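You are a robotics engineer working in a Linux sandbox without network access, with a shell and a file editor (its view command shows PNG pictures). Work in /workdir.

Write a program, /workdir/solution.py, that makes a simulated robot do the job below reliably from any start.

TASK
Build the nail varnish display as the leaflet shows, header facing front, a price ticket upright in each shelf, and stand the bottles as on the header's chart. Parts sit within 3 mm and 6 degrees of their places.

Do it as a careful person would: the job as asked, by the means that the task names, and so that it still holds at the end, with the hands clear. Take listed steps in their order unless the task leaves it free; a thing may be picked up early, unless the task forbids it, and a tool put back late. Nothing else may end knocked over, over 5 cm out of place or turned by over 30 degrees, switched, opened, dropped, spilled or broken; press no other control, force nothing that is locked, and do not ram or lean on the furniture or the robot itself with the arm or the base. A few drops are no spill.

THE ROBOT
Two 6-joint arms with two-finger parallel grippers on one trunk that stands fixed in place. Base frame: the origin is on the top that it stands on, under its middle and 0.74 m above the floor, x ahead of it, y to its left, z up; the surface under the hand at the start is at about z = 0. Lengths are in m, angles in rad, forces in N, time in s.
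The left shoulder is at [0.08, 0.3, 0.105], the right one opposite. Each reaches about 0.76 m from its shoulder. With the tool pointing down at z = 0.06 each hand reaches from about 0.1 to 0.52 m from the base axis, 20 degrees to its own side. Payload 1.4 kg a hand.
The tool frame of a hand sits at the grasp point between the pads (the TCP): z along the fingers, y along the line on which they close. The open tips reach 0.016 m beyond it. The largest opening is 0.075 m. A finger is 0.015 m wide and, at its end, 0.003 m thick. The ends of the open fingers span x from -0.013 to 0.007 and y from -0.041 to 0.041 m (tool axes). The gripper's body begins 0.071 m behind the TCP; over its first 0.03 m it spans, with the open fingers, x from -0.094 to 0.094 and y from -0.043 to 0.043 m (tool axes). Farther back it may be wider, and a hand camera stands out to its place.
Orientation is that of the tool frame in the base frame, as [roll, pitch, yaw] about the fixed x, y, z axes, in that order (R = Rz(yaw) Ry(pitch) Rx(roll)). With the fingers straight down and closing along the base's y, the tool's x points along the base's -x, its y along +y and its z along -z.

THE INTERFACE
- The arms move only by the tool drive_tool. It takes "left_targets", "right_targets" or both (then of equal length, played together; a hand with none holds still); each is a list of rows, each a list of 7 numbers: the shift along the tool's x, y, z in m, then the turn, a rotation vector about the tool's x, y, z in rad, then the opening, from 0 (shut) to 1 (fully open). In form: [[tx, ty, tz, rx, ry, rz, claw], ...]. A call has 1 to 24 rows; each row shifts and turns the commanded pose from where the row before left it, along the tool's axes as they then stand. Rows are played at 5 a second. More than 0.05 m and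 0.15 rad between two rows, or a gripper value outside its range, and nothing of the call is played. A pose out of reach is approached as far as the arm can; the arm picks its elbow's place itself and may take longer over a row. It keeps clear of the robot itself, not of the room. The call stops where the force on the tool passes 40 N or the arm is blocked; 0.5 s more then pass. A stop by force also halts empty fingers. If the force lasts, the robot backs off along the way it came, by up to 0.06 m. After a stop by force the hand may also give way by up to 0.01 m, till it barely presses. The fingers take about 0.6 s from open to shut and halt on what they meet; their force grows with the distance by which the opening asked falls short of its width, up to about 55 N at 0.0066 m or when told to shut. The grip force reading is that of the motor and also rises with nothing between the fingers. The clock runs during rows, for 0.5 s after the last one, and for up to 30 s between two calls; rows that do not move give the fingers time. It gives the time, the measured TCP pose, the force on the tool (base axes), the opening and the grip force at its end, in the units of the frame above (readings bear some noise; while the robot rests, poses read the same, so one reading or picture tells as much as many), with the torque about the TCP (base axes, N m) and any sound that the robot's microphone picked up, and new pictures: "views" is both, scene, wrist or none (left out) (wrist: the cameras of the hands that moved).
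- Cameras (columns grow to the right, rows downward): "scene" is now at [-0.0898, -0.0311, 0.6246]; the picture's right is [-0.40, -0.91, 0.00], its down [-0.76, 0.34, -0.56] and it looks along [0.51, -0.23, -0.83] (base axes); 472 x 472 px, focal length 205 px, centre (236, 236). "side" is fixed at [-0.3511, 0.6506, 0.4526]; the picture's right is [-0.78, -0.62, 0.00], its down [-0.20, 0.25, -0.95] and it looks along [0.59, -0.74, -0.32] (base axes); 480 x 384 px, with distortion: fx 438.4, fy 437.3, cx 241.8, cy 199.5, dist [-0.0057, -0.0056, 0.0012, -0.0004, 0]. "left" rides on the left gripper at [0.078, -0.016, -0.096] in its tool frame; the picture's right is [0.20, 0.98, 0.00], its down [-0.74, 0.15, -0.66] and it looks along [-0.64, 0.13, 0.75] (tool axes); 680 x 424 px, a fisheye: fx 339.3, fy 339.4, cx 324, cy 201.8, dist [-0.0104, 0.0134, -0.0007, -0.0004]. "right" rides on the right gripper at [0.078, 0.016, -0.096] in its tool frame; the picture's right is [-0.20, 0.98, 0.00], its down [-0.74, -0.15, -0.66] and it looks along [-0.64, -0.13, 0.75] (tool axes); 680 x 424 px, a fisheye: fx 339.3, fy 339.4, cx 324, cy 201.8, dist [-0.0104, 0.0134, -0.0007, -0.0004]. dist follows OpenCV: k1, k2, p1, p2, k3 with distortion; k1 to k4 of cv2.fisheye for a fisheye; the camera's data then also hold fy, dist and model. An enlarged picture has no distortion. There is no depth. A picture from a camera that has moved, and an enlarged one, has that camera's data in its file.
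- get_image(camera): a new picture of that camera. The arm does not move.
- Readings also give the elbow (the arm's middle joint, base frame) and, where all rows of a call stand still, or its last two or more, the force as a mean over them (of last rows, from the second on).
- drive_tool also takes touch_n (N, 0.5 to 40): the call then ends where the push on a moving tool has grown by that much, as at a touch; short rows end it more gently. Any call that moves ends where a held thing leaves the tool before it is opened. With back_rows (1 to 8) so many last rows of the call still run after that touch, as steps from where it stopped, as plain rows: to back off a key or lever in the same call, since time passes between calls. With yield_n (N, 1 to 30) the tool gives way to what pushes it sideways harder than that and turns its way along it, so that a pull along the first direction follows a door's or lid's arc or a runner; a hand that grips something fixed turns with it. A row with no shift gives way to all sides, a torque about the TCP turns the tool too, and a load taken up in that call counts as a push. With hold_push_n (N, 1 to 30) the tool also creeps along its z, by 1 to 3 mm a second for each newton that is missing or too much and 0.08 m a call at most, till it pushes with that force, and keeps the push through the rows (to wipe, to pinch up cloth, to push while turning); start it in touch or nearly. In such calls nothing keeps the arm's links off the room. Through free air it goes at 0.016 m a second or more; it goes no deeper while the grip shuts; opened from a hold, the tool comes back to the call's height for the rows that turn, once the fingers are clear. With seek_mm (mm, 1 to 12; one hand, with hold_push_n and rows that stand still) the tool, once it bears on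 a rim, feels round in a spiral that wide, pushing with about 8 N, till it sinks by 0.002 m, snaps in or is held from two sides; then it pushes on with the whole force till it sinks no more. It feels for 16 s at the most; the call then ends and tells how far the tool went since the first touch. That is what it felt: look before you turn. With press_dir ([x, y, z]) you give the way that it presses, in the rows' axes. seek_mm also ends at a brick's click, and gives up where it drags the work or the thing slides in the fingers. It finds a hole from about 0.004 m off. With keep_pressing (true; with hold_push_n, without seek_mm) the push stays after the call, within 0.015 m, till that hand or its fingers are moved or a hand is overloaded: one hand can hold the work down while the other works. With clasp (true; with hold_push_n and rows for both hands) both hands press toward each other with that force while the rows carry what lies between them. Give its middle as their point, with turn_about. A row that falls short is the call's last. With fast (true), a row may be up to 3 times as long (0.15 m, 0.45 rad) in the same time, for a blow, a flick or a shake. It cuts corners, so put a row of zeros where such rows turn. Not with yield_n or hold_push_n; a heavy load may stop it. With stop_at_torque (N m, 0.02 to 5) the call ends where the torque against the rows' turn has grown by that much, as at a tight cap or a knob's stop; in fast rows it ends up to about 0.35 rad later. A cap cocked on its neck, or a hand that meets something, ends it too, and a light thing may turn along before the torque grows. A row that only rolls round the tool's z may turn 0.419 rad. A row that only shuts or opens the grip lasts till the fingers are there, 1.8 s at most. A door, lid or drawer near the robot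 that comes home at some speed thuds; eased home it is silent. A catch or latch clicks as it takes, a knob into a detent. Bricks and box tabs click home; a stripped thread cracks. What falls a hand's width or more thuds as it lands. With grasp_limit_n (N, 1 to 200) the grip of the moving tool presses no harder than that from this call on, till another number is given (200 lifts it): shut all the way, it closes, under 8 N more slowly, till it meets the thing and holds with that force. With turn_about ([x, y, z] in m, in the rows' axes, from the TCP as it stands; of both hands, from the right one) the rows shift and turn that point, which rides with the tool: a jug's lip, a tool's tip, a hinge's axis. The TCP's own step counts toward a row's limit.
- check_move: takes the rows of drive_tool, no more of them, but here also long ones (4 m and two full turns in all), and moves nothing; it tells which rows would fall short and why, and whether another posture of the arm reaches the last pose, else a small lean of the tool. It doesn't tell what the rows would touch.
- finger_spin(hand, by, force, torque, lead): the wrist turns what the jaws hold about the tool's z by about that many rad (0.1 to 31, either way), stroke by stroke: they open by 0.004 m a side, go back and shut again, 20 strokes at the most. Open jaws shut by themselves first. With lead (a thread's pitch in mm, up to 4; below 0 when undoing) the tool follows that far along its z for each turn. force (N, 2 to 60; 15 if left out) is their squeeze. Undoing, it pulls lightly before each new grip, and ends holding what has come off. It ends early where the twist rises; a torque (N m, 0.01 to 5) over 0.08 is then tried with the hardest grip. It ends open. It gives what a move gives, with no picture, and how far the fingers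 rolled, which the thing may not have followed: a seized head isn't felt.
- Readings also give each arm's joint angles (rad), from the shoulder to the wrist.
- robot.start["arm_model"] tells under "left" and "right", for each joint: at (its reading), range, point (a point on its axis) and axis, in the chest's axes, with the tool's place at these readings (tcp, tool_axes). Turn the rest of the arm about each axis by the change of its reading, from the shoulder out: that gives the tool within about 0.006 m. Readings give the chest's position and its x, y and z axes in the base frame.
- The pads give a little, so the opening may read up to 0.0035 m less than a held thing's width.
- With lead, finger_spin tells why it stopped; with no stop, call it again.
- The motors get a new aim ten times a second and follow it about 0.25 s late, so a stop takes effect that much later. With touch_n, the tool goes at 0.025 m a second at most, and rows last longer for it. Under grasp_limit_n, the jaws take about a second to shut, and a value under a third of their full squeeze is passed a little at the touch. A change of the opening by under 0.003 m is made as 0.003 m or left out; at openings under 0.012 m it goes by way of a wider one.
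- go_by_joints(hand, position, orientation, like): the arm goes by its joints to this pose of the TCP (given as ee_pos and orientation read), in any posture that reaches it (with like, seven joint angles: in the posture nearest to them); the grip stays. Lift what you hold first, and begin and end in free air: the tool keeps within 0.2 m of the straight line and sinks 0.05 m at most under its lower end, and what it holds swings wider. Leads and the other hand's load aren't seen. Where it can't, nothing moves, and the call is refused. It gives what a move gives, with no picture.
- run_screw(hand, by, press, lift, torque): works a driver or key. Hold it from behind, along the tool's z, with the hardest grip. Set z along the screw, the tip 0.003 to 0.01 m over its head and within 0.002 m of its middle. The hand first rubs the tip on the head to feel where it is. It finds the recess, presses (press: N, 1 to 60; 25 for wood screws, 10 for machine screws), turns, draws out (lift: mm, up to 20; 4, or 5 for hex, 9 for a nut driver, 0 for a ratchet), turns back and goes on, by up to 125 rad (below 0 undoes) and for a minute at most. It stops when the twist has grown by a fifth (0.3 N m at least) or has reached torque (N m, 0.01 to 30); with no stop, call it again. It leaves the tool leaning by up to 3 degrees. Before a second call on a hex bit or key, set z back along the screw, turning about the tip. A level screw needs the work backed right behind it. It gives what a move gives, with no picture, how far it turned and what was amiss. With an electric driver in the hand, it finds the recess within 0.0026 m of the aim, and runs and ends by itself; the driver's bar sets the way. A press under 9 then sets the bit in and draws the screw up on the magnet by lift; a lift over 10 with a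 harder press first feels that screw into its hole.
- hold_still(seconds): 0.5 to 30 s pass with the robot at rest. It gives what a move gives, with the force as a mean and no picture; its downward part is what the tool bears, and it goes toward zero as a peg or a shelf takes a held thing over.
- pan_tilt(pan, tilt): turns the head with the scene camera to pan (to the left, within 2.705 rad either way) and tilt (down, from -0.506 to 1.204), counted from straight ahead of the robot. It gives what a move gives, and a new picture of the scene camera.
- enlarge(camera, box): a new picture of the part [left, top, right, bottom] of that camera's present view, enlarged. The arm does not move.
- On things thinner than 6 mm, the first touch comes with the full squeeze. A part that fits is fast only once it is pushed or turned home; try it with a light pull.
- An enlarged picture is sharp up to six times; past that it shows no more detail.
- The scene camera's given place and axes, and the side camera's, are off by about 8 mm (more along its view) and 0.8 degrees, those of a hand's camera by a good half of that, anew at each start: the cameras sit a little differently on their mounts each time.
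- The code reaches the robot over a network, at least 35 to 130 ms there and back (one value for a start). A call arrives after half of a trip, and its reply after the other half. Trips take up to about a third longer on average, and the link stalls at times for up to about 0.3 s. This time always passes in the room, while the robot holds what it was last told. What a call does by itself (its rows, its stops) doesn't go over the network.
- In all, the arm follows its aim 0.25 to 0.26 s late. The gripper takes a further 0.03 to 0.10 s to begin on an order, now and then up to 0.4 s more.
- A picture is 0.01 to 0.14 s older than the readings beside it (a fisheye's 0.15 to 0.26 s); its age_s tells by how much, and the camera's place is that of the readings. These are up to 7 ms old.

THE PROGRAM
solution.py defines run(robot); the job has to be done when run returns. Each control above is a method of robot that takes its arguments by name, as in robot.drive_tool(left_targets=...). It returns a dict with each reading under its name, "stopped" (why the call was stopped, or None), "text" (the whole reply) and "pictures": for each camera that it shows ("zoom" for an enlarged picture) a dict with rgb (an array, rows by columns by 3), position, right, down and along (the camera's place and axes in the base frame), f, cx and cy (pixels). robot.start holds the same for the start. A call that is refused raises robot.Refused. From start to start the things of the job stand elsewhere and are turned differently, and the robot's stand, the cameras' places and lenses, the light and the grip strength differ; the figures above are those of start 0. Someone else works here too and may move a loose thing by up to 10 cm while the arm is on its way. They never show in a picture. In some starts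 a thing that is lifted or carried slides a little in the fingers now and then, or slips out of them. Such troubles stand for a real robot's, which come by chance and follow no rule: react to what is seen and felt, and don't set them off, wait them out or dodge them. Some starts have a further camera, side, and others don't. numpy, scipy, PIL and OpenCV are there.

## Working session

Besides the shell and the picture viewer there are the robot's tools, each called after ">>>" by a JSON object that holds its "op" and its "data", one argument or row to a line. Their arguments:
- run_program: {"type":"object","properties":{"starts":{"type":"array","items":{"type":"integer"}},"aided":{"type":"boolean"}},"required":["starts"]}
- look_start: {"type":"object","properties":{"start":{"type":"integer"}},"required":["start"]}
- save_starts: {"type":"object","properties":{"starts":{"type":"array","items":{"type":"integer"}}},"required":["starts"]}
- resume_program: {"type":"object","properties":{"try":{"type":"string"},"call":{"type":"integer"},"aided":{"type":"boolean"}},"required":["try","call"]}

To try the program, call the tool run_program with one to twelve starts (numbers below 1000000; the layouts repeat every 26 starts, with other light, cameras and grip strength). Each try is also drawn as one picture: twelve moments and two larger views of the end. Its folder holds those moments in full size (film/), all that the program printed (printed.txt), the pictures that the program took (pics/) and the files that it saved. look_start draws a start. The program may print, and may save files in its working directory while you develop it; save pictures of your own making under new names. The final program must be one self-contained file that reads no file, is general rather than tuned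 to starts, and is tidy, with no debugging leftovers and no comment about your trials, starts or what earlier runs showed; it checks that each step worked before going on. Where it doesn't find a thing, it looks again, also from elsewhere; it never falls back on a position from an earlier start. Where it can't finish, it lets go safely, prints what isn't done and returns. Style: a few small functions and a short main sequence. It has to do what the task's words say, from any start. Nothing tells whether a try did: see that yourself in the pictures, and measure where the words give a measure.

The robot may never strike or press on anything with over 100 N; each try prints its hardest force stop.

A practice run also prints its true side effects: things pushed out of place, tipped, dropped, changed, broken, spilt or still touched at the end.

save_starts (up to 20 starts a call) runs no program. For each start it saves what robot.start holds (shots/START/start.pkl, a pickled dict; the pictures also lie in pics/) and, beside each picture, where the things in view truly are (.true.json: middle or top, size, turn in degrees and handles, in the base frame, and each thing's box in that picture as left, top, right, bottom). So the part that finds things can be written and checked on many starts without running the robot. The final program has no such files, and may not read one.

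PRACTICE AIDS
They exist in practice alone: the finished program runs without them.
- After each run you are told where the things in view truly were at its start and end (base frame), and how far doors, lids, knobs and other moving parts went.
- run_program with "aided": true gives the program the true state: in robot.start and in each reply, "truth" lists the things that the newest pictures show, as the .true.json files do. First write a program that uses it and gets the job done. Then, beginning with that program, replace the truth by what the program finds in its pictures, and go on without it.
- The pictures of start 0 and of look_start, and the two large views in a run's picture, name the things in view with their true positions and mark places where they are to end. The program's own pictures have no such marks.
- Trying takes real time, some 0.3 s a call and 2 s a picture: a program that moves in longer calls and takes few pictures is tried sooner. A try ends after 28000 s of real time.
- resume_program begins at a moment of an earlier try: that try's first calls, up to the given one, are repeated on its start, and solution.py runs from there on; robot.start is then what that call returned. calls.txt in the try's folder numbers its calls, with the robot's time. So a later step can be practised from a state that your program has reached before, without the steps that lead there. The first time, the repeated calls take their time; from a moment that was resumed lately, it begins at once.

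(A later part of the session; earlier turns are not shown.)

```bash
cd /workdir && cat src/8_job.py; cat dev.py
```

```text
# ---------------------------------------------------------------- the job

def fold(arm):
    """Lifts an arm from where it starts and folds it away."""
    start = arm.aimed
    lifted = start + np.array([0, -15, 10, 5, 0, 0]) * DEG
    corners = [start, lifted, np.r_[start[0], PARKED[1:]], PARKED]
    arm.glide(np.vstack([between(a, b, 22 * MM)[1:] for a, b in zip(corners, corners[1:])]), 0)


def calibrate(world, arm):
    """Has an arm look at the base from many sides. An arm that gets too few good views is not used."""
    visited, target, good = [PARKED], apply(world.base.pose, grid((-.06, .06), (-.06, .06), [.03])), 0
    for reach in (.33, .33, .3, .25, .25, .3, .22, .22, .36, .4, .44, .48, .5):
        joints, scores = viewpoints(world, arm, target, reach)
        if len(joints) and good < 8:
            visited.append(joints[np.argmax(scores + .5 * np.linalg.norm(joints[:, None] - visited, axis=-1).min(1))])
            try:
                travel(world, arm, visited[-1])
            except Trouble:
                continue
            good += world.look(arm)[1][world.base].quality > GOOD_FIT
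            arm.calibrated = good > 3


def inspect(world, points, subject=None):
    """Looks at the points with the hand that gets the best view of them, if any does."""
    views = [(score - .6 * reach, arm, joints) for arm in world.arms if arm.calibrated for reach in (.22, .3, .42)
             for joints, score in zip(*viewpoints(world, arm, points, reach, subject))]
    if views:
        _, arm, joints = max(views, key=lambda view: view[0])
        travel(world, arm, joints)
        return world.look(arm)[0]


def search(world, unsearched):
    """Looks at the likeliest of the places that the scene camera left open; gives those that remain."""
    fellows = boxes_of_all(thing for thing in world.things if thing.kind in world.missing() and thing.seat is None)
    promise = 1 / (.03 + box_distance(unsearched, fellows if len(fellows) else world.boxes()))
    near = np.linalg.norm(unsearched[:, None] - unsearched, axis=-1) < .07
    patch = near[np.argmax(np.sqrt(near.sum(1)) * promise)]
    view = inspect(world, unsearched[patch] + Z * .01)
    seen = patch & view.sees(unsearched + Z * .01, world.boxes()) if view else patch
    return unsearched[~(seen if seen.sum() > 3 else patch)]


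def confirm(world, thing):
    """Looks at a doubtful find, or at the header's chart. What three looks do not confirm is forgotten."""
    if thing.sure and thing.kind == 'header':
        inspect(world, apply(thing.pose, CHART - Y * 2 * MM))
    else:
        inspect(world, apply(thing.pose, SHAPES[thing.kind].balls[:, :3]), thing)
    thing.inspections = 0 if thing.sure else thing.inspections + 1
    if thing.inspections > 2:
        world.remove(thing)


def take_stock(world):
    """Looks round until every part is known, and has been seen from two sides."""
    unsearched = []
    for _ in range(40):
        if world.doubtful():
            confirm(world, world.doubtful()[0])
        elif world.missing():
            unsearched = search(world, unsearched if len(unsearched) else world.room.hiding_places(world.boxes()))
        else:
            world.align_scene()
            return world.map_room()
    raise Trouble('not found: ' + ', '.join(world.missing() + [thing.kind for thing in world.doubtful()]))


def park(world):
    for arm in world.arms:
        if abs(arm.aimed - PARKED).max() > 3 * DEG:
            travel(world, arm, PARKED)


def refresh(world):
    """Looks the table over anew if anything has gone from where it was."""
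    if world.missing() or not all(thing.sure for thing in world.things):
        park(world)
        world.survey()
        world.base.sure = True
    if world.missing() or world.doubtful():
        take_stock(world)


def persist(world, step, *details):
    """Repeats a step until it tells that there is nothing left to do, and bears a few setbacks."""
    world.setbacks = 0
    for _ in range(16):
        try:
            refresh(world)
            if step(world, *details):
                return
        except Trouble:
            world.setbacks += 1
            if world.setbacks > 6 or any(arm.load for arm in world.arms):
                raise
    raise Trouble('no headway')


def set_up_base(world):
    """Draws the base to where the arms can build on it, and makes room round it."""
    if world.site is None:
        world.site = choose_site(world)
    if distance(world.base.pose, world.site) > 5 * MM or abs(offset(world.base.pose, world.site)[5]) > 3 * DEG:
        move = next_move(world, [world.base], world.site)
        return (drag if move.thing is world.base else carry)(world, move)
    for thing in hemmed_in(world):
        return carry(world, unblocked(world, relay(world, thing)))
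    return True


def fill_seat(world, kind, number):
    if world.seated(kind, number):
        return True
    world.site = world.base.pose
    things = [world.bottle_seats()[number]] if kind == 'bottle' else world.loose(kind)
    carry(world, next_move(world, things, world.seat(kind, number), number))


def get_ready(world):
    for arm in world.arms:
        fold(arm)
    world.survey()
    for arm in world.arms[::-1]:
        calibrate(world, arm)
        world.map_room()
    take_stock(world)


def run(robot):
    world = World(robot)
    try:
        get_ready(world)
        persist(world, set_up_base)
        for kind, number in STEPS:
            persist(world, fill_seat, kind, number)
        park(world)
    except Trouble as trouble:
        print('Not done:', trouble)
"""dev hooks: log.txt, overlays in looks/, checkpoints"""
from dbg import *
import re
SEEN=set();T0=time.time();S=dict(calls=0,t=0,n=0,truth=None)
def log(*a): print('%4.0f %4.0f c%d'%(time.time()-T0,S['t'],S['calls']),*a,file=open('log.txt','a'))
class Rob:
    def __init__(s,r): s.r=r;s.start=r.start;s.Refused=r.Refused
    def __getattr__(s,n):
        def f(**k):
            S['calls']+=1;d=getattr(s.r,n)(**k);S['t']=d.get('time_s',S['t'])
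            if d.get('truth'): S['truth']=d['truth']
            if d.get('stopped'): log('STOPPED',d['stopped'])
            for l in d['text'].splitlines():
                key=re.sub(r'[-0-9.]+','',l)[:25]
                if 'sound' in l.lower() or 'heard' in l.lower() or 'short' in l.lower() or key not in SEEN and S['n']>2 and not l.startswith(('left','right','time','chest','head')): log('TEXT',l[:200])
                SEEN.add(key)
            S['last']=d
            if S['t']>S.setdefault('t0',S['t'])+2400: raise RuntimeError('dev time cap')
            return d
        return f
def overlay(w,view,fits,name):
    im=bgr(view)
    for t,f in fits.items():
        if f.seen>0:
            draw(view,t.kind,f.pose,im,w.boxes(t),(0,255,0) if f.quality>GOOD_FIT else (0,0,255))
    os.makedirs('looks',exist_ok=True);cv2.imwrite('looks/'+name+'.jpg',im)
_look=World.look
def look(w,arm,*a,**k):
    before=list(w.things);pre=dict(things=[(t.kind,t.pose,t.seat) for t in w.things],hold=arm.hold,tool=arm.tool)
    view,fits=_look(w,arm,*a,**k);S['n']+=1;name='%03d'%S['n']
    overlay(w,view,fits,name)
    pickle.dump(dict(rgb=cv2.imencode('.png',S['last']['pictures']['zoom']['rgb'])[1],pose=view.pose,focal=view.focal,centre=view.centre,balls=view.balls,pre=pre,fits=[(t.kind,f.pose,f.quality,t.seat,t is arm.load) for t,f in fits.items()],boxes=[w.boxes(t) for t in fits],truth=S['truth'],tool=arm.tool),open('looks/'+name+'.pkl','wb'))
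    log('look',name,arm.name,' '.join('%s%s:%.2f/%.2f'%(t.kind[:2],'*' if t is arm.load else '' if t.seat is None else t.seat,f.quality,f.seen) for t,f in fits.items() if f.seen>.05 and (len(fits)<6 or f.quality<GOOD_FIT and f.seen>.3 or t.kind=='base')),'LOST '+' '.join(t.kind for t in before if t not in w.things) if len(w.things)<len(before) else '')
    return view,fits
World.look=look
_survey=World.survey
def survey(w):
    _survey(w);v=w.room.view;im=bgr(v)
    for t in w.things: draw(v,t.kind,t.pose,im,w.boxes(t))
    S['n']+=1;os.makedirs('looks',exist_ok=True);cv2.imwrite('looks/%03ds.jpg'%S['n'],im);log('survey missing',w.missing())
World.survey=survey
def compare(w,truth):
    out=[]
    for t in truth:
        k=kind_of(t['name']);P=true_pose(t);c=w.of(k)
        if c:
            b=min(c,key=lambda x:distance(x.pose,P));d=(b.pose[:3,3]-P[:3,3])/MM;out.append('%s(%.0f,%.0f)'%(k[:2],d[0],d[1]))
    log('err',' '.join(out))
core.print=lambda *a: log('PRINT',*a)
def hook(name,after=None,before=None,owner=core):
    f=getattr(owner,name)
    def g(*a,**k):
        t=time.time()
        if before: before(*a,**k)
        try: r=f(*a,**k)
        except Trouble as e:
            if not getattr(e,'said',0): e.said=1;log('TROUBLE in',name,e)
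            raise
        if time.time()-t>15 and name in('route','next_move','choose_site'): log(name,'took %.0f'%(time.time()-t))
        if after: after(r,*a,**k)
        return r
    setattr(owner,name,g)
    if owner is core: globals()[name]=g
for n in ('route','grab','pick','drag','sight','refresh','carry'): hook(n)
def say_move(m,w,*a): log('MOVE',m.thing.kind,m.seat,m.arm.name,'%.1f'%m.cost,pp(m.start),'->',pp(m.target),'pad(%.0f %.0f %.0f) w%.0f tilt %.0f'%(*(m.grasp@[0,0,.008,1])[:3]/MM,m.width/MM,np.arccos(-m.grasp[2,2])/DEG*np.sign(m.grasp[2,0]*-1)))
hook('next_move');hook('unblocked',say_move)
hook('lower',lambda r,arm,t,reach,*d: log('  lower %.1f'%(r/MM),'calls',S['calls']-S['c0'],fmt(offset(t,arm.tool@inv(reach)))),lambda *a: S.update(c0=S['calls']))
hook('place',lambda r,w,m: log('  placed',fmt(offset((w.seat(m.thing.kind,m.seat) if m.seat is not None else m.target)@m.last_turn,m.thing.pose))),lambda w,m: log('  gap %.1f hold'%(m.arm.gap/MM),fmt(offset(np.eye(4),m.grasp@m.arm.hold))))
hook('choose_site',lambda r,w: log('SITE',pp(r)))
hook('take_stock',lambda r,w: (compare(w,S['truth0']),log('scene error',fmt(offset(np.eye(4),w.scene_error)))))
hook('settle',lambda r,a,goal,*x: log('  settle',S['calls']-S['c1'],fmt(offset(goal,a.tool)),'bias',np.round(a.bias/DEG,1)) if distance(goal,a.tool)>3.5*MM else 0,lambda *a: S.update(c1=S['calls']),Arm)
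class Enough(BaseException): pass
def checkpoint(w,count=1):
    save_world(w,'w%d.pkl'%S['calls']);log('CHECKPOINT');S['steps']=S.get('steps',999)-count
    if S['steps']<0: raise Enough
_play=Arm.play
def play(a,path,**k):
    try: _play(a,path,**k)
    finally:
        f=lambda x: ' '.join('%.2f'%v for v in x)
        print(S['calls'],a.name,len(path),'|',f(path[-1]/DEG),'|',f((a.joints-path[-1])/DEG),'|',f(a.bias/DEG),'|',f(a.force),'| %.1f %d'%(a.gap/MM,a.load is not None),file=open('joints.txt','a'))
Arm.play=play
hook('persist',None,lambda w,step,*d: checkpoint(w,step is core.fill_seat) if step is not core.fill_seat or not w.seated(*d) else 0)
def begin(robot):
    r=Rob(robot);S['truth0']=robot.start.get('truth',[])
    if 'arm_model' in robot.start and robot.start['time_s']<.1: return World(r),True
    for l in open('/workdir/resume.txt').read().splitlines():
        name,steps=l.split();w=pickle.load(open('/workdir/'+name,'rb'))
        if all(np.linalg.norm(a.reading[:3,3]-robot.start[a.name+'_ee_pos'])<.02 for a in w.arms): break
    else: raise RuntimeError('no checkpoint matches')
    S['steps']=int(steps);S['calls']=int(name.split('/w')[-1][:-4]);log('RESUME',name);w=load_world('/workdir/'+name,r)
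    for a in w.arms: a.read(robot.start)
    return w,False
def dev_run(robot):
    import traceback
    w,fresh=begin(robot);S['w']=w
    if not fresh: core.get_ready=lambda w: setattr(w,'site',w.base.pose if any(t.seat is not None for t in w.things) else None)
    try: exec(compile(SRC,'run','exec'),vars(core),dict(world=w,robot=w.robot))
    except Exception: log('CRASH',traceback.format_exc()[-1500:])
    except Enough: return
    S['steps']=999;checkpoint(w)
import inspect as _i,textwrap
SRC=textwrap.dedent(''.join(l for l in _i.getsourcelines(core.run)[0][1:] if 'World(' not in l))
def probe(arm,level,goal,landing,aside,way):
    w=S['w'];m=S['move']
    if arm.load.kind!='ticket' or level<5*MM: return log('   peck level %.1f'%(level/MM),fmt(landing),'aside',np.round(aside[:2]/MM,1)) if arm.load.kind=='ticket' else 0
    keep=arm.hold.copy(),w.errors.copy(),w.covariance.copy(),[t.pose.copy() for t in w.things]
    target=core.sight(w,m);seen=offset(target@slanted(level,way),arm.load.pose@inv(m.last_turn))
    log('   peck level %.1f'%(level/MM),fmt(landing),'aside',np.round(aside[:2]/MM,1),'SEEN',fmt(seen))
    arm.hold,w.errors[:],w.covariance=keep[:3]
    for t,p in zip(w.things,keep[3]): t.pose=p
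core.probe=probe
hook('place',None,lambda w,m: S.update(move=m))
```

```bash
cd /workdir && cat src/5_world.py
```

```text
# ---------------------------------------------------------------- what the robot knows

TABLE = (0, .75, -.95, .65)  # the stretch of x and y that is surveyed
ROBOT_FOOT = boxes_of([(0, 60, -430, 430, 0, 30), (0, 100, 175, 425, 0, 5), (0, 100, -425, -175, 0, 5)])
GOOD_FIT, LOST_FIT = .45, .3


class Thing:
    """A part, with the holder that it came in and, once it is built in, the number of its seat."""

    def __init__(self, kind, pose, eye):
        self.kind, self.pose, self.seat, self.colours, self.weights = kind, pose, None, [], []
        self.racked, self.surveyed, self.first_seen_from, self.vagueness = True, None, eye, np.inf
        self.sure, self.inspections = False, 0

    @property
    def boxes(self):
        return placed(SHAPES[self.kind].boxes, self.pose)

    @property
    def holder(self):
        return placed(SHAPES[self.kind].holder, self.levelled) if self.racked else NO_BOXES

    @property
    def levelled(self):
        return frame([*self.pose[:2, 3], rest_height(self.kind)], Z * yaw_of(self.pose))

    def sighted(self, view, pose):
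        """Takes a pose that is news, or seen from nearer and steeper. A find is sure once it is seen from a second side."""
        sight = view.eye - pose[:3, 3]
        self.sure |= unit(sight) @ unit(self.first_seen_from - pose[:3, 3]) < np.cos(15 * DEG)
        vagueness = max(.3, sight @ sight / max(sight[2], MM))
        news = distance(pose, self.pose) > 16 * MM * vagueness or pose[:3, 0] @ self.pose[:3, 0] < 0
        if vagueness < 1.2 * self.vagueness or news or self.seat is not None:
            self.pose, self.vagueness = pose, vagueness

    def note_colours(self, view, boxes):
        """Notes a bottle's colour, or those of the header's chart, apart from how brightly they are lit."""
        if self.kind in ('bottle', 'header'):
            points = apply(facing(view, self.kind, self.pose), VARNISH if self.kind == 'bottle' else CHART)
            seen, rgb = view.sees(points, boxes), view.colours(view.pixels(points))
            shades = rgb / (rgb.max(1, keepdims=True) + 30)
            if self.kind == 'bottle' and seen.mean() > .6:
                self.colours.append(np.median(shades[seen], 0))
            elif self.kind == 'header' and seen.all() and unit(points[4] - view.eye) @ self.pose[:3, 1] > .3:
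                self.colours.append(shades)
            self.weights += [distance(self.pose, view.pose) ** -2] * (len(self.colours) - len(self.weights))


def boxes_of_all(things):
    return np.vstack([NO_BOXES] + [thing.boxes for thing in things])


def camera_pose(picture):
    axes = np.c_[picture['right'], picture['down'], picture['along']]
    return frame(picture['position'], Rotation.from_matrix(axes).as_rotvec())


def lens_matrix(picture):
    return np.array([[picture['f'], 0, picture['cx'] - .5], [0, picture['f'], picture['cy'] - .5], [0, 0, 1]])


def table_mosaic(robot, balls):
    """Enlarged pieces of the scene camera's picture, joined into a view straight down with 1 mm to a pixel."""
    whole = robot.get_image(camera='scene')['pictures']['scene']
    eye, side = np.array(whole['position']), whole['rgb'].shape[1] // 4
    pose, lens = frame(eye, np.pi * unit(X - Y)), dict(f=eye[2] / MM, cx=(TABLE[3] - eye[1]) / MM, cy=800 - eye[0] / MM)
    wide = View(whole['rgb'], camera_pose(whole), lens_matrix(whole), balls)
    table = grid(np.arange(.05, TABLE[1], .02), np.arange(*TABLE[2:], .02), [0])
    corners = np.unique(wide.pixels(table[wide.shows(table)]) // side, axis=0).astype(int) * side
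    pieces = [robot.enlarge(camera='scene', box=[x, y, x + side, y + side])['pictures']['zoom'] for x, y in corners.tolist()]
    mosaic = None
    for piece in [whole] + pieces:
        warp = lens_matrix(piece) @ camera_pose(piece)[:3, :3].T @ pose[:3, :3] @ inv(lens_matrix(lens))
        image = np.dstack([piece['rgb'], np.ones(piece['rgb'].shape[:2])]).astype(np.float32)
        image = cv2.warpPerspective(image, warp, (1600, 900), flags=cv2.INTER_LINEAR | cv2.WARP_INVERSE_MAP)
        image, covered = image[..., :3], image[..., 3] > .999
        if mosaic is None:
            mosaic = image
        elif covered.any():
            mosaic[covered] = image[covered] * mosaic[covered].mean() / image[covered].mean()
    return View(mosaic, pose, lens_matrix(lens), balls)


class Room:
    """Everything that is no part of the job, as tall as it could be from how it covers the bare table in the mosaic."""
    CELL, CORNER = 10 * MM, np.array([-.3, TABLE[2], 0])
    CELLS = CORNER + CELL * grid(range(115), range(160), range(60)).reshape(115, 160, 60, 3)

    def __init__(self, view):
        self.view, self.fields = view, {}
        self.floor = grid(np.arange(*TABLE[:2], 5 * MM), np.arange(*TABLE[2:], 5 * MM), [0]).reshape(150, -1, 3)
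        hue, saturation, value = cv2.split(cv2.cvtColor(view.colours(view.pixels(self.floor)), cv2.COLOR_RGB2HSV))
        tints = np.dstack([np.cos(hue * DEG), np.sin(hue * DEG)]) * saturation[..., None]
        middle = (self.floor[..., 0] < .5) & (abs(self.floor[..., 1]) < .4)
        usual = np.median(tints[middle], 0)
        unlike = np.linalg.norm(tints - usual, axis=-1) / np.linalg.norm(usual) + (value < .35 * np.median(value[middle]))
        self.armed = behind_balls(view.eye, self.floor, view.balls, 25 * MM)
        self.on_table = np.maximum.accumulate(((unlike < .18) & ~self.armed).sum(0) > 6)  # a wall stands at its right end
        self.bare = ndimage.median_filter(unlike < .35, 3) & self.on_table

    def places(self, reach, boxes):
        """Points of the table, 3 mm apart, that are within reach of where it is bare or hidden by the boxes."""
        near = ndimage.distance_transform_edt(~self.free_floor(boxes)) * 5 * MM <= reach
        points = grid(np.arange(.02, TABLE[1], 3 * MM), np.arange(*TABLE[2:], 3 * MM), [0])
        return points[self.on_floor(near, points)]

    def hiding_places(self, boxes):
        """Points of the table where the mosaic shows something else, and where nothing known stands."""
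        points = self.places(.03, boxes)[::23]
        return points[~self.on_floor(self.bare, points) & (box_distance(points, boxes) > 15 * MM)]

    def free_floor(self, boxes):
        hidden = self.armed | behind_boxes(self.view.eye, self.floor, boxes, 14 * MM)
        nearest = ndimage.distance_transform_edt(hidden, (5, 1), return_distances=False, return_indices=True)
        return self.bare[tuple(nearest)] & self.on_table

    def on_floor(self, mask, points):
        cells = np.round((points[..., :2] - self.floor[0, 0, :2]) / (5 * MM)).astype(int) + 1
        return np.pad(mask, 1)[np.clip(cells[..., 0], 1, len(mask) + 1), np.clip(cells[..., 1], 0, mask.shape[1] + 1)]

    def rebuild(self, boxes, arms):
        """For each arm, a field of distances to the room, the mast and the other arm where that is parked."""
        cells, eye, ahead = self.CELLS, self.view.eye, np.clip(self.CELLS, [.04, -1, 0], [1, 1, .5])
        covered = ~self.on_floor(self.free_floor(boxes), eye + (ahead - eye) * eye[2] / (eye[2] - ahead[..., 2:]))
        filled = np.logical_and.accumulate(covered, 2)
        filled[..., 15:] = ndimage.grey_opening(filled[..., 15:], (4, 4, 1))  # what is thin is not taken to be tall
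        for level in range(60):  # the leaflets at the back lean away
            filled[80:, :, level] &= np.roll(filled[..., level], round(level * np.tan(20 * DEG)), 0)[80:]
        filled |= box_distance(cells, MAST) == 0
        for arm, other in (arms, arms[::-1]):
            taken = filled.copy()
            for centre, radius in zip(*other.balls(PARKED, WIDEST)):
                i, j, k = (slice(max(0, n - 6), n + 7) for n in np.round((centre - self.CORNER) / self.CELL).astype(int))
                taken[i, j, k] |= np.linalg.norm(cells[i, j, k] - centre, axis=-1) < radius + self.CELL
            self.fields[arm.name] = (ndimage.distance_transform_edt(~taken) - .5).astype(np.float32) * self.CELL

    def block(self, boxes):
        for field in self.fields.values():
            field[..., :20] = np.minimum(field[..., :20], box_distance(self.CELLS[:, :, :20], boxes))

    def clearance(self, arm, points):
        cells = np.moveaxis((points - self.CORNER) / self.CELL, -1, 0)
        return ndimage.map_coordinates(self.fields[arm.name], cells, order=1, mode='nearest')


class World:
    """The things, the room and the arms, with a Kalman filter over the arms' errors and the place of the display's base."""

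    def __init__(self, robot):
        self.robot, self.things, self.holders, self.room, self.site = robot, [], ROBOT_FOOT[1:], None, None
        self.errors, self.covariance, self.scene_error, self.setbacks = np.zeros(54), np.zeros((54, 54)), np.eye(4), 0
        self.arms = [Arm(robot, name, self.errors[24 * k:24 * k + 24]) for k, name in enumerate(('left', 'right'))]
        own = block_diag(spread((7,) * 3, (.5,) * 3), spread((4,) * 3, (1,) * 3), np.eye(6) * (2.2 * DEG) ** 2)
        self.covariance[:42, :42] = block_diag(own, np.zeros((6, 6)), own)
        stands = np.r_[0:6, 24:30]
        shared = np.vstack([np.block([[np.eye(3), -np.cross(arm.shoulder[:3, 3], np.eye(3)).T], [np.zeros((3, 3)), np.eye(3)]])
                            for arm in self.arms])
        self.covariance[np.ix_(stands, stands)] += shared @ spread((10, 10, 3), (1.4, 1.4, 1)) @ shared.T

    def of(self, kind):
        return [thing for thing in self.things if thing.kind == kind]

    def loose(self, kind):
        return [thing for thing in self.of(kind) if thing.seat is None]

    def seated(self, kind, number):
        return next((thing for thing in self.of(kind) if thing.seat == number), None)

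    def seat(self, kind, number):
        return self.base.pose @ SEATS[kind][number]

    def holding(self, thing):
        return any(arm.load is thing for arm in self.arms)

    def movable(self, *without):
        """The things that can be put aside."""
        return [thing for thing in self.loose('bottle') + self.loose('shelf') if thing not in without]

    def missing(self):
        return [kind for kind, count in COUNTS.items() if len(self.of(kind)) < count]

    def doubtful(self):
        """The things that need another look: unconfirmed finds, and those whose colours are wanted."""
        coloured = self.loose('bottle') + [header for header in self.of('header') if header.seat is not None]
        return [thing for thing in self.things if not thing.sure or thing in coloured and not thing.colours]

    @property
    def ready_arms(self):
        return [arm for arm in self.arms if arm.calibrated]

    @property
    def base(self):
        return self.of('base')[0]

    def boxes(self, *without):
        return np.vstack([self.holders, *(thing.holder for thing in self.things),
                          boxes_of_all(thing for thing in self.things if thing not in without)])

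    def robot_balls(self):
        return np.vstack([np.column_stack(arm.balls(arm.joints, arm.gap)) for arm in self.arms])

    def survey(self):
        """Finds the things and the room with the scene camera, while the arms are parked."""
        view = table_mosaic(self.robot, self.robot_balls())
        view.pose = view.pose @ self.scene_error
        self.room = Room(view)
        if self.of('base'):
            self.find_display(view)
        fits = self.observe(view, [thing for thing in self.things if thing.kind != 'base' and not self.holding(thing)])
        self.discover(view)
        for thing in self.things:
            thing.surveyed = thing.pose if thing not in fits else fits[thing].pose if fits[thing].quality > GOOD_FIT else None
        self.map_room()

    def find_display(self, view):
        """Follows the base, with all that is built on it, if it has been shifted."""
        boxes = self.boxes(self.base, *(thing for thing in self.things if thing.seat is not None))
        near, *far = (track(view, 'base', self.base.pose, spread((size, size, 2), (.3, .3, size / 3)), boxes) for size in (4, 20, 50, 50))
        far = max(far, key=lambda fit: fit.quality)
        if far.quality > max(near.quality + .1, LOST_FIT):
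            self.shift_display(far.pose)

    def shift_display(self, pose):
        self.move_base(frame([*pose[:2, 3], 0], Z * yaw_of(pose)))
        self.forget(48, spread((8, 8, 0), (0, 0, 3)))

    def align_scene(self):
        """Corrects the scene camera's pose so that it agrees with the hands' cameras on where the things are."""
        def misses(error):
            view.pose = given @ twist(error)
            return np.r_[(view.pixels(points) - pixels).ravel() / 4, error / np.repeat([10 * MM, DEG], 3)]

        view, given = self.room.view, self.room.view.pose
        pairs = [[apply(pose, SHAPES[thing.kind].balls[[0, -1], :3]) for pose in (thing.pose, thing.surveyed)]
                 for thing in self.things if thing.surveyed is not None]
        points, pixels = np.vstack([pair[0] for pair in pairs]), view.pixels(np.vstack([pair[1] for pair in pairs]))
        error = twist(least_squares(misses, np.zeros(6), loss='soft_l1').x)
        view.pose, self.scene_error = given @ error, self.scene_error @ error
        self.room = Room(view)

    def map_room(self):
        self.room.rebuild(np.vstack([self.boxes(), ROBOT_FOOT[:1]]), self.arms)

    def look(self, arm, things=None):
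        """Takes a picture with a hand's camera and learns from it, of these things or of all; gives the view and the fits."""
        picture = self.robot.enlarge(camera=arm.name, box=[112, 0, 536, 424])['pictures']['zoom']
        given = camera_pose(picture)
        self.forget(24 * self.arms.index(arm) + 18, np.eye(6) * (.12 * DEG) ** 2)
        view = View(picture['rgb'], arm.true_camera(given), lens_matrix(picture), self.robot_balls())
        fits = {}
        if self.of('base'):
            fits[self.base] = self.calibrate(arm, given, view)
            view.pose, view.balls = arm.true_camera(given), self.robot_balls()
        if arm.load:
            fits[arm.load] = self.follow_load(arm, view)
        if arm.calibrated:
            fits.update(self.observe(view, [thing for thing in (self.things if things is None else things) if thing not in fits]))
            if things is None:
                self.discover(view)
        return view, fits

    def follow_load(self, arm, view):
        """Finds how the load lies in the fingers, where it may have slid."""
        guess, boxes = arm.tool @ arm.hold, self.boxes(arm.load)
        near, *far = (track(view, arm.load.kind, guess, restated(spread((shift, 1, shift), (1, turn, 1)), inv(arm.hold)), boxes)
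                      for shift, turn in ((3, 3), (6, 10), (5, 22)))
        fit = max([near] + far, key=lambda fit: fit.quality + .08 * (fit is near))
        if fit.quality > GOOD_FIT:
            arm.load.pose, arm.hold = fit.pose, inv(arm.tool) @ fit.pose
        return fit

    def forget(self, first, covariance):
        """Starts six of the filter's numbers afresh."""
        part = slice(first, first + 6)
        self.errors[part] = self.covariance[part] = self.covariance[:, part] = 0
        self.covariance[part, part] = covariance

    def calibrate(self, arm, given, view):
        """Corrects the arm's errors and the base's place from where the base appears in the view."""
        def miss(errors):
            self.errors[:] = errors
            return offset(self.base.pose @ twist(errors[48:]), arm.true_camera(given) @ seen)

        seen, errors = inv(view.pose) @ self.base.pose, self.errors.copy()
        slopes = np.array([miss(errors + step) for step in 1e-5 * np.eye(len(errors))]).T / 1e-5
        self.errors[:] = errors
        self.covariance[48:, 48:] += spread((.2, .2, 0), (0, 0, .1))
        expected = slopes @ self.covariance @ slopes.T
        fit = track(view, 'base', self.base.pose, expected + spread((3, 3, 1), (.3, .3, 1)), self.boxes(self.base))
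        if fit.quality < GOOD_FIT or fit.seen < .1:
            return fit
        seen, self.base.sure = inv(view.pose) @ fit.pose, True
        if miss(errors) @ np.linalg.solve(expected + fit.covariance, miss(errors)) > 30:
            self.covariance[48:, 48:] += spread((5, 5, 0), (0, 0, 2))
        gain = self.covariance @ slopes.T @ inv(slopes @ self.covariance @ slopes.T + fit.covariance)
        for _ in range(3):
            now = self.errors.copy()
            self.errors[:] = errors - gain @ (miss(now) - slopes @ (now - errors))
        self.covariance -= gain @ slopes @ self.covariance
        self.covariance = (self.covariance + self.covariance.T) / 2
        self.move_base(self.base.pose @ twist(self.errors[48:]))
        self.errors[48:] = 0
        return fit

    def move_base(self, pose):
        change = pose @ inv(self.base.pose)
        for thing in self.things:
            if thing.kind == 'base' or thing.seat is not None:
                thing.pose = change @ thing.pose

    def locate(self, view, thing):
        """Fits a thing near where it should be; one that has not been handled yet may also stand the other way round."""
        boxes, covariance = self.boxes(thing), resting_spread(thing.kind) * (1 if thing.sure else 4)
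        if thing.seat is not None:
            return track(view, thing.kind, self.seat(thing.kind, thing.seat), spread((2, 2, 2), (1.2, 1.2, 1)), boxes)
        guess = thing.pose if abs(thing.pose[2, 3] - rest_height(thing.kind)) > 12 * MM else thing.levelled
        fit = track(view, thing.kind, guess, covariance, boxes)
        if thing.racked and fit.plain and thing.kind in ('side', 'shelf', 'header'):
            turned = track(view, thing.kind, guess @ frame(turn=Z * np.pi), 4 * resting_spread(thing.kind), boxes)
            return turned if turned.plain and turned.merit > 1.15 * fit.merit else fit
        return fit

    def observe(self, view, things):
        """Fits those of the things that should be in view; a loose one that is plainly not there is forgotten."""
        fits = {}
        for thing in things:
            fit = fits[thing] = self.locate(view, thing)
            if fit.quality > GOOD_FIT and (fit.seen > .15 if thing.sure else fit.plain):
                thing.sighted(view, fit.pose)
                thing.note_colours(view, self.boxes(thing))
            elif fit.quality < LOST_FIT and fit.plain and thing.seat is None and not self.holding(thing):
                self.remove(thing)
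        return fits

    def discover(self, view):
        """Searches the view for the things that are not yet known."""
        for kind in sorted(self.missing(), key=('base', 'header', 'side', 'ticket', 'bottle', 'shelf').index):
            places = self.room.places({'base': .1, 'bottle': .02}.get(kind, .04), self.boxes())
            for fit in detect(view, kind, self.boxes(), places[view.shows(places)]):
                thing = Thing(kind, fit.pose, view.eye)
                apart = box_distance(apply(fit.pose, SHAPES[kind].balls[:, :3]), boxes_of_all(self.things)) > SHAPES[kind].balls[:, 3]
                if fit.quality > GOOD_FIT and fit.plain and apart.all() and kind in self.missing():
                    self.things.append(thing)
                    thing.pose = self.locate(view, thing).pose
                    thing.sighted(view, thing.levelled)
                    thing.note_colours(view, self.boxes(thing))

    def remove(self, thing):
        """Forgets a thing; the arms keep off its place until the room is mapped anew."""
        self.things = [other for other in self.things if other is not thing]
        self.room.block(np.vstack([thing.boxes, thing.holder]))

    def bottle_seats(self):
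        """Matches the loose bottles' colours to the chart's dots for the seats that are still empty."""
        bottles, seats = self.loose('bottle'), [n for n in range(COUNTS['bottle']) if not self.seated('bottle', n)]
        chart, *colours = (np.average(thing.colours, 0, thing.weights) for thing in self.of('header') + bottles)
        rows, columns = linear_sum_assignment(((chart[seats, None] - colours) ** 2).sum(-1))
        return {seats[row]: bottles[column] for row, column in zip(rows, columns)}
```

```bash
cd /workdir && cat src/6_planner.py
```

```text
# ---------------------------------------------------------------- paths

LEVERS = np.array([.4, .4, .3, .2, .15, .1])  # about how far each joint moves the hand, in m per rad


def clearance(world, arm, joints, gap, boxes, laden=False):
    """The least free space round the arm for each set of joints."""
    centres, radii = arm.balls(joints, gap, laden)
    inner, outer = centres[..., :INNER_BALLS - 5, :], centres[..., INNER_BALLS:, :]
    apart = (outer ** 2).sum(-1)[..., None] + (inner ** 2).sum(-1)[..., None, :] - 2 * outer @ np.swapaxes(inner, -1, -2)
    own = ((np.sqrt(np.maximum(apart, 0)) - radii[:INNER_BALLS - 5]).min(-1) - radii[INNER_BALLS:]).min(-1) - 5 * MM
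    centres, radii = centres[..., STAND_BALLS:, :], radii[STAND_BALLS:]
    free = np.minimum(world.room.clearance(arm, centres), centres[..., 2])
    low = centres[..., 2] - radii < (boxes[:, 2] + (abs(boxes[:, 12:]) * boxes[:, 3:6]).sum(1)).max(initial=0) + 50 * MM
    free[low] = np.minimum(free[low], box_distance(centres[low], boxes))
    return np.minimum((free - radii).min(-1), 4 * np.minimum(2 * own, arm.guard_room(joints)))


def travel_length(a, b):
    return np.linalg.norm((b - a) * LEVERS, axis=-1)


def between(a, b, step):
    return np.linspace(a, b, int(travel_length(a, b) / step) + 2)


def step_out(arm, joints, aim, room):
    """Of some steps from these joints, one that gains free space and, after that, leads toward the aim."""
    tool, size = arm.tool_at(joints), RANDOM.uniform(.02, .12)
    steps = np.vstack([arm.solve(np.array([raised(tool, size), backed(tool, size)])),
                       joints + size * unit(RANDOM.normal([0, -.5, 0, 0, 0, 0], 1, (14, 6))) / LEVERS])
    gains = np.minimum(room(steps), .06) - .15 * travel_length(steps, aim) - (arm.leeway(steps) < DEG)
    return steps[np.argmax(gains + RANDOM.normal(0, 4 * MM, len(steps)))]


def way_out(arm, joints, room):
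    """Joints a little above or behind these, where a straight way leads to more free space."""
    tool, sizes = arm.tool_at(joints), np.linspace(0, .05, 6)[:, None]
    tools = np.concatenate([raised(tool, sizes), backed(tool, sizes)])
    ways = np.linspace(joints, np.vstack([joints, arm.solve_leaning(tools, tools[:, :3, 3], 12 * DEG)]), 9)
    rooms = room(ways)
    passable = (rooms.min(0) > min(rooms[0, 0] - 2 * MM, 10 * MM)) & (arm.leeway(ways).min(0) >= min(DEG, arm.leeway(joints)) - 1e-6)
    return ways[-1, np.argmax(np.minimum(rooms[-1], 30 * MM) - travel_length(joints, ways[-1]) / 10 + passable)]


def route(world, arm, goal):
    """Corners of a way through joint space that keeps its distance from everything, as far as its ends allow."""
    def room(joints):
        return clearance(world, arm, joints, max(arm.gap, arm.opening), boxes, True)

    def joined(a, b):
        path = between(a, b, .5 * margin)
        needed = np.minimum(margin, (spare + travel_length(path[:, None], ends) * margin / .12).min(1))
        return ((arm.leeway(path) > min(0, arm.leeway(ends).min() - DEG)).all()
                and all((room(path[k::4]) > needed[k::4]).all() for k in (1, 3, 0, 2) if k < len(path)))

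    def shortened(chain):
        cut = next(k for k in range(len(chain) - 1, 0, -1) if k == 1 or joined(chain[0], chain[k]))
        return chain[:1] + (shortened(chain[cut:]) if cut < len(chain) - 1 else chain[-1:])

    boxes = world.boxes(arm.load)
    ends = np.array([way_out(arm, end, room) for end in (arm.aimed, goal)])
    spare = room(ends) - 2 * MM
    for margin in np.array([25, 18, 12, 8, 5]) * MM * (1 if arm.calibrated else 2.5):
        trees = [[[end]] for end in ends]  # chains of corners, grown from both ends
        for turn in range(100):
            own, other = trees[turn % 2], trees[1 - turn % 2]
            chain = own[int(len(own) * np.sqrt(RANDOM.random()))]
            if turn:
                chain = chain + [step_out(arm, chain[-1], other[-1][-1], room)]
                if not joined(*chain[-2:]):
                    continue
                own.append(chain)
            for link in sorted(other, key=lambda link: travel_length(link[-1], chain[-1]))[:2] + other[-1:]:
                if joined(chain[-1], link[-1]):
                    return [arm.aimed, *shortened((chain + link[::-1])[::-1 if turn % 2 else 1]), goal]
    raise Trouble(f'no free way for the {arm.name} arm')


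def travel(world, arm, goal):
    """Takes the arm to these joints: briskly in the open, slowly and without friction where it is tight."""
    for other in world.arms:
        if other is not arm and goal is not PARKED and abs(other.aimed - PARKED).max() > 12 * DEG:
            travel(world, other, PARKED)
    corners = route(world, arm, goal)
    path = np.vstack([between(a, b, 4 * MM)[:-1] for a, b in zip(corners, corners[1:])] + [goal])
    room = clearance(world, arm, path, max(arm.gap, arm.opening), world.boxes(arm.load), True)
    room = ndimage.minimum_filter1d(room, 9)
    tools = arm.tool_at(path)
    steps = abs(np.array([offset(a, b) for a, b in zip(tools, tools[1:])]))
    pace = np.clip(room[1:] / (50 * MM), .12, 1)
    rows = np.maximum(np.linalg.norm(steps[:, :3], axis=1) / .04, np.linalg.norm(steps[:, 3:], axis=1) / .125) / pace
    rows = np.r_[0, np.cumsum(np.maximum(rows, abs(np.diff(path, axis=0)).max(1) / .15))]
    picks = np.interp(np.linspace(0, rows[-1], int(rows[-1]) + 2)[1:], rows, np.arange(len(path)))
    arm.glide(np.array([np.interp(picks, np.arange(len(path)), joint) for joint in path.T]).T,
              1. * (room[picks.astype(int)] < 18 * MM))


def viewpoints(world, arm, points, reach, subject=None):
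    """Joints from which the hand's camera looks at the points from about that far, and how good each view is."""
    count, boxes = 4000, world.boxes(arm.load)
    tools = pointing(np.zeros(3), *(RANDOM.uniform(*limits, count) * DEG for limits in ((-180, 180), (-20, 70), (-45, 45))))
    sight = RANDOM.normal([-.42, 0, .9], [.06, .12, 0], (count, 3)) * reach * RANDOM.uniform(.85, 1.25, (count, 1))
    tools[:, :3, 3] = points.mean(0) - (tools[:, :3, :3] @ (LENS + sight)[..., None])[..., 0]
    joints, eyes = arm.solve(tools), (tools @ np.r_[LENS, 1])[:, :3]
    steep = unit(eyes - points.mean(0))[:, 2]
    chosen = np.flatnonzero((arm.leeway(joints) > 8 * DEG) & (steep > .42) & (tools[:, 2, 3] > .1))[:400]
    chosen = chosen[clearance(world, arm, joints[chosen], arm.gap, boxes, True) > (30 if arm.calibrated else 65) * MM][:80]
    boxes, (centres, radii), scores = world.boxes(arm.load, subject), arm.balls(joints[chosen], arm.gap), .3 * steep[chosen]
    for k, eye in enumerate(eyes[chosen]):
        scores[k] -= (behind_boxes(eye, points, boxes, 0) | behind_balls(eye, points, np.c_[centres[k], radii], 5 * MM)).mean()
        scores[k] += min(.5, breadth(eye, subject.kind, subject.pose)) if subject else 0
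    return joints[chosen], scores - .3 * abs(travel_length(joints[chosen], arm.joints) - .15)


# ---------------------------------------------------------------- grasps

CLEARING = 10  # the cost of putting a thing aside; a comfortable move costs about 1
EASY_SITE = 22
SWEEP = 22 * MM  # the room that the base needs beside its way
HARDEST_STEPS = [('header', 0), ('ticket', 0), ('side', 0), ('side', 1), ('bottle', 0), ('bottle', 2), ('ticket', 2), ('shelf', 2),
                 ('shelf', 0), ('bottle', 6), ('bottle', 8)]


def pinches(pads, headings, tilts, width, slack, cost=0):
    """Rows of pad point, heading, tilt, the part's width there, the fingers' opening and a cost."""
    return [(*np.multiply(pad, MM), heading * DEG, tilt * DEG, width * MM, (width + 2 * slack) * MM, cost)
            for pad in pads for heading in headings for tilt in tilts]


class Grasps:
    """The ways to hold a kind of part, and the turns that it may take at either end of a move.

    The part meets its seat's rim at the height rim and is clear of it at hover; it comes down from shy in front of it.
    The hand comes and goes over the length back.
    """

    def __init__(self, kind, rows, rim, hover, back, shy=0, leans=(0,), play=0, yaws=(0,)):
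        rows, shape = np.array(rows), SHAPES[kind]
        tools = backed(pointing(rows[:, :3], rows[:, 3], rows[:, 4]), 8 * MM)
        hand = np.vstack([hand_balls(1), hand_balls(-1)])
        fits = ((box_distance(apply(tools, hand[:, :3]), shape.boxes) > hand[:, 3] + 2 * MM).all(1)
                & (box_distance(apply(backed(tools, back * MM), FINGER_BALLS[:, :3]), shape.boxes) > FINGER_BALLS[:, 3] + 4 * MM).all(1))
        middle = np.average(shape.boxes[:, :2], 0, shape.boxes[:, 3:6].prod(1))
        costs = rows[:, 7] + np.linalg.norm(rows[:, :2] - middle, axis=1) / .08 + .3 * rows[:, 4] ** 2
        self.tools, self.widths, self.openings, self.costs = tools[fits], rows[fits, 5], rows[fits, 6], costs[fits]
        self.leans, yaws = grid(leans, yaws).T[..., None] * DEG
        pivot = Z * (0 if len(shape.holder) else rows[:, 2].max())
        self.turns, self.play = frame(turn=Z * yaws) @ frame(pivot, X * self.leans) @ frame(-pivot), play * DEG
        self.rim, self.hover, self.back, self.shy = np.array([rim, hover, back, shy]) * MM

    def open_to(self, arm):
        """For an arm with a load, only the grasp that it has."""
        grasps = copy.copy(self)
        if arm.load:
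            grasps.tools, grasps.widths, grasps.openings, grasps.costs = (np.array([value]) for value in (inv(arm.hold), *arm.pinch, 0))
        return grasps


GRASPS = {
    'base': Grasps('base', pinches(grid((-70, 70), (-25, 0, 25), [17]), (90, -90), (0, 15, 30), 14.4, 10), 0, 12, 35),
    'side': Grasps('side', pinches([(0, -5, 36), (0, 22, 56), (0, 45, 64)], (90, -90), range(-20, 70, 10), 5, 10), 18, 30, 45),
    'shelf': Grasps('shelf', pinches(grid((-40, -20, 0, 20, 40), [0], [12]), (0, 180), (-10, 0, 10), 43, 7)
                    + pinches(grid((-60, -40, -20, 0, 20, 40, 60), [0], [15]), (0, 180), (-25, 20, 30, 40), 43, 7, .1)
                    + pinches([(0, 6, 19)], (90, -90), (15, 25, 35, 42), 58, 7, 2), 11, 23, 28, 8, (-12, -6, 0, 6, 12)),
    'header': Grasps('header', pinches(grid((-68, -45, -22, 0, 22, 45, 68), [0], (45, 70, 95, 115)), (0, 180),
                                       range(-30, 110, 10), 3, 10), 20, 38, 56, 0, (-6, -3, 0, 3, 6), 3),
    'ticket': Grasps('ticket', pinches(grid((-10, 0, 10), [0], [26]), (0, 180), range(-30, 60, 15), 2, 8.5)
                     + pinches([(0, 0, 26)], (90, -90), (0, 15, 30, 42), 50, 6, 3), 10, 22, 28, 0,
                     (-9, -4, 0, 4, 9), 9, (0, 180)),
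    'bottle': Grasps('bottle', pinches([(0, 0, 52)], [0], (-15, 0, 15, 25, 35, 42, 48), 14.4, 8)
                     + pinches([(0, 0, 58)], [0], (-50, -43, -36, -28, 55, 62), 14.4, 8, 1)
                     + pinches([(0, 0, 26)], [0], (-39, -32), 24, 6, 8), 10, 22, 32, 0,
                     (-15, 0, 15), 0, range(0, 360, 15))}


def approach(arm, kind, tools):
    """Joints before a grasp."""
    tools = backed(tools, GRASPS[kind].back)
    return arm.solve_leaning(tools, (tools @ [0, 0, 16 * MM, 1])[..., :3], 16 * DEG)


def lifted(arm, kind, poses, tools):
    """Joints with the part just picked up. It may lean as it rises."""
    height = GRASPS[kind].hover if len(SHAPES[kind].holder) else 12 * MM
    return arm.solve_leaning(raised(tools, height), poses[..., :3, 3] + Z * height, 10 * DEG)


def stations(arm, kind, poses, tools, placing):
    """Joints at a grasp, before it, and with the part above its place."""
    above = arm.solve(raised(tools, GRASPS[kind].hover)) if placing else lifted(arm, kind, poses, tools)
    return np.stack([arm.solve(tools), approach(arm, kind, tools), above])


def options(world, arm, kind, pose, placing, fixed, movable=NO_BOXES, wanted=True):
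    """For each grasp of a part at this pose, its lowest cost and the turn of the part for that."""
    grasps, caution = GRASPS[kind].open_to(arm), 1 / (1 + world.setbacks)
    tools = (pose @ grasps.turns)[:, None] @ grasps.tools
    able = (arm.leeway(arm.solve(tools)) > 2 * DEG * caution) & wanted & ~(placing & (abs(grasps.leans) > grasps.play))
    costs = np.full(able.shape, np.inf)
    if able.any():
        joints, gaps = stations(arm, kind, pose, tools[able], placing), np.broadcast_to(grasps.openings, able.shape)[able]
        leeway, room = arm.leeway(joints).min(0), clearance(world, arm, joints, gaps, fixed).min(0)
        spare = clearance(world, arm, joints, gaps, movable).min(0) if len(movable) else room
        tight = np.where(spare > np.minimum(room, 3 * MM) - 1e-6, 3 * MM / np.maximum(np.minimum(room, spare), MM), CLEARING)
        costs[able] = np.where((room > 1.5 * MM * caution) & (leeway > 2 * DEG * caution), tight + 3 * DEG / leeway, np.inf)
    costs += (grasps.leans / (6 * DEG)) ** 2 + grasps.costs / 2
    return costs.min(0), grasps.turns[costs.argmin(0)]


def covered(kind, poses, things, margin):
    """Those of the things that a part at these poses would come too close to."""
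    balls = SHAPES[kind].balls
    return [thing for thing in things if (box_distance(apply(poses, balls[:, :3]), thing.boxes) < balls[:, 3] + margin).any()]


def slide(start, target):
    """Poses of the base as it is drawn over the table to the target, and turned toward the end of the way."""
    shares = np.linspace(0, 1, 13)[:, None]
    places = start[:3, 3] + np.minimum(1, 1.4 * shares) * (target - start)[:3, 3]
    return frame(places, Z * (yaw_of(start) + shares ** 1.6 * offset(start, target)[5]))


class Move:
    """One arm's way to take a thing from a start to a target with one grasp; the cost is infinite where there is none."""

    def __init__(self, world, arm, thing, start, target):
        self.arm, self.thing, self.start, self.target, self.seat = arm, thing, start, target, None
        movable, grasps = world.movable(thing), GRASPS[thing.kind].open_to(arm)
        boxes = world.boxes(thing, *movable), boxes_of_all(movable)
        costs, ends = options(world, arm, thing.kind, target, True, *boxes)
        picking, starts = (0, ends) if arm.load else options(world, arm, thing.kind, start, False, *boxes, costs < np.inf)
        costs += picking + RANDOM.uniform(0, .4 * min(world.setbacks, 5), len(costs))
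        for pose in slide(start, target)[2:-1:2] if thing is world.base else []:
            costs += options(world, arm, 'base', pose, True, boxes[0], NO_BOXES, costs < np.inf)[0] / 5
        best = costs.argmin()
        self.cost = costs[best] + .5 * (abs(arm.aimed - PARKED).max() < 12 * DEG)
        self.grasp, self.opening, self.width = grasps.tools[best], grasps.openings[best], grasps.widths[best]
        self.first_turn, self.last_turn = starts[best], ends[best]

    def blockers(self, world):
        """The things to put aside first."""
        kind, movable = self.thing.kind, world.movable(self.thing)
        way = slide(self.start, self.target) if kind == 'base' else np.array([self.start @ self.first_turn, self.target @ self.last_turn])
        centres, radii = self.arm.balls(stations(self.arm, kind, way, way @ self.grasp, False), self.opening)
        return (covered(kind, way[1:], movable, (SWEEP if kind == 'base' else 10 * MM))
                + [thing for thing in movable if (box_distance(centres, thing.boxes) < radii + 1.5 * MM).any()])


def best_move(world, things, target, start=None):
    arms = [arm for arm in world.arms if arm.load] or world.ready_arms
    moves = [Move(world, arm, thing, thing.pose if start is None else start, target) for arm in arms for thing in things]
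    return min(moves, key=lambda move: move.cost)


def floor_room(world, kind, poses, boxes):
    """How far a part at each of these poses is from the boxes and from the room."""
    balls = SHAPES[kind].balls[::len(SHAPES[kind].balls) // 100 + 1]
    centres = apply(poses, balls[:, :3])
    return (np.min([box_distance(centres, boxes)] + [world.room.clearance(arm, centres) for arm in world.arms], 0) - balls[:, 3]).min(1)


def free_spots(world, kind, boxes, margin, count):
    """Random poses on the table that keep this far from the boxes and from the room."""
    poses = frame(RANDOM.uniform((.12, -.5, 0), (.5, .45, 0), (count, 3)), Z * RANDOM.uniform(-np.pi, np.pi, (count, 1)))
    return poses[floor_room(world, kind, poses, boxes) > margin]


def relay(world, thing, target=None):
    """The best move to a free spot of the table from which the thing can go on to the target, or to a seat."""
    plate, target = SHAPES['base'].boxes[:1], world.site @ SEATS[thing.kind][1] if target is None else target
    boxes, found = np.vstack([world.boxes(thing), *(placed(plate, pose) for pose in slide(world.base.pose, world.site))]), []
    for spot in np.vstack([free_spots(world, thing.kind, boxes, margin, 800)[:100] for margin in (40 * MM, SWEEP + 3 * MM)]):
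        if distance(spot, thing.pose) > .06 or abs(offset(spot, thing.pose)[5]) > .5 and thing.kind != 'bottle':
            move = best_move(world, [thing], spot)
            if move.cost < np.inf:
                found.append((move.cost + min(best_move(world, [thing], target, spot).cost, 3 * CLEARING), move))
        if sum(cost < 1.5 * CLEARING for cost, _ in found) > 5:
            break
    if not found:
        raise Trouble(f'no way to move the {thing.kind}')
    return min(found, key=lambda pair: pair[0])[1]


def unblocked(world, move):
    """This move, or one that takes something out of its way."""
    for _ in range(3):
        for blocker in move.blockers(world)[:1]:
            move = relay(world, blocker)
    return move


def next_move(world, things, target, seat=None):
    """The move of one of the things to the target, or else a move that prepares it."""
    move = best_move(world, things, target)
    move.seat = seat
    if move.cost == np.inf and things[0] not in world.movable():
        raise Trouble(f'the {things[0].kind} cannot be brought to its place')
    return unblocked(world, move if move.cost < np.inf else relay(world, things[RANDOM.integers(len(things))], target))


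def obstacles(world, site, kind, number):
    """What cannot be put aside when this step is due, if the display is built at this site."""
    before = STEPS[:STEPS.index((kind, number))]
    gone = [thing for other in {'base', kind, *dict(before)} for thing in world.of(other)]
    built = [placed(SHAPES[other].boxes, site @ SEATS[other][n]) for other, n in before]
    return np.vstack([world.boxes(*gone, *world.movable()), placed(SHAPES['base'].boxes, site), *built])


def pick_costs(world, thing, fixed, wanted=(True, True)):
    """The cost of taking a thing, for each arm and grasp."""
    return np.array([options(world, arm, thing.kind, thing.pose, False, fixed, NO_BOXES, some)[0]
                     for arm, some in zip(world.ready_arms, wanted)])


def hemmed_in(world):
    """The loose things that will be much harder to take once the display stands beside them."""
    now = world.boxes(*world.movable())
    return [thing for thing in world.movable() if pick_costs(world, thing, now).min() + 3
            < pick_costs(world, thing, obstacles(world, world.site, thing.kind, 2)).min()]


def site_cost(world, site, picking, limit):
    """How awkward the job would be with the base at this site; the counting ends at the limit."""
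    total = 0
    for kind, number in HARDEST_STEPS:
        fixed = obstacles(world, site, kind, number)
        placing = np.array([options(world, arm, kind, site @ SEATS[kind][number], True, fixed)[0] for arm in world.ready_arms])
        if kind in ('shelf', 'bottle'):
            costs = [min((picking[thing] + placing).min(), picking[thing].min() + placing.min() + 2) for thing in world.loose(kind)]
        else:
            costs = [(pick_costs(world, thing, fixed, picking[thing] + placing < np.inf) + placing).min() for thing in world.loose(kind)]
        total += min(np.mean(costs), 5 * CLEARING)
        if total > limit:
            break
    return total


def choose_site(world):
    """Where to build: where the base stands, unless the arms can work much better where it can be drawn to."""
    base, movable = world.base, world.movable()
    picking = {thing: pick_costs(world, thing, world.boxes(thing, *movable)) for thing in world.things}
    best, lowest, fixed, efforts = base.pose, site_cost(world, base.pose, picking, np.inf), world.boxes(base, *movable), []
    for site in free_spots(world, 'base', fixed, SWEEP, 6000) if lowest > EASY_SITE else []:
        way = slide(base.pose, site)
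        room = floor_room(world, 'base', way, fixed)
        if (room > np.minimum(SWEEP, room[0] + np.arange(-1, 12) * 2 * MM)).all():
            effort = 4 + 2 * len(covered('base', way, movable, SWEEP)) + 15 * distance(site, base.pose) + abs(offset(base.pose, site)[5])
            efforts.append((effort, site))
    for effort, site in sorted(efforts, key=lambda pair: pair[0])[:500]:
        cost = effort + site_cost(world, site, picking, lowest - effort)
        if cost < lowest and best_move(world, [base], site).cost < np.inf:
            best, lowest = site, cost
    return best
```

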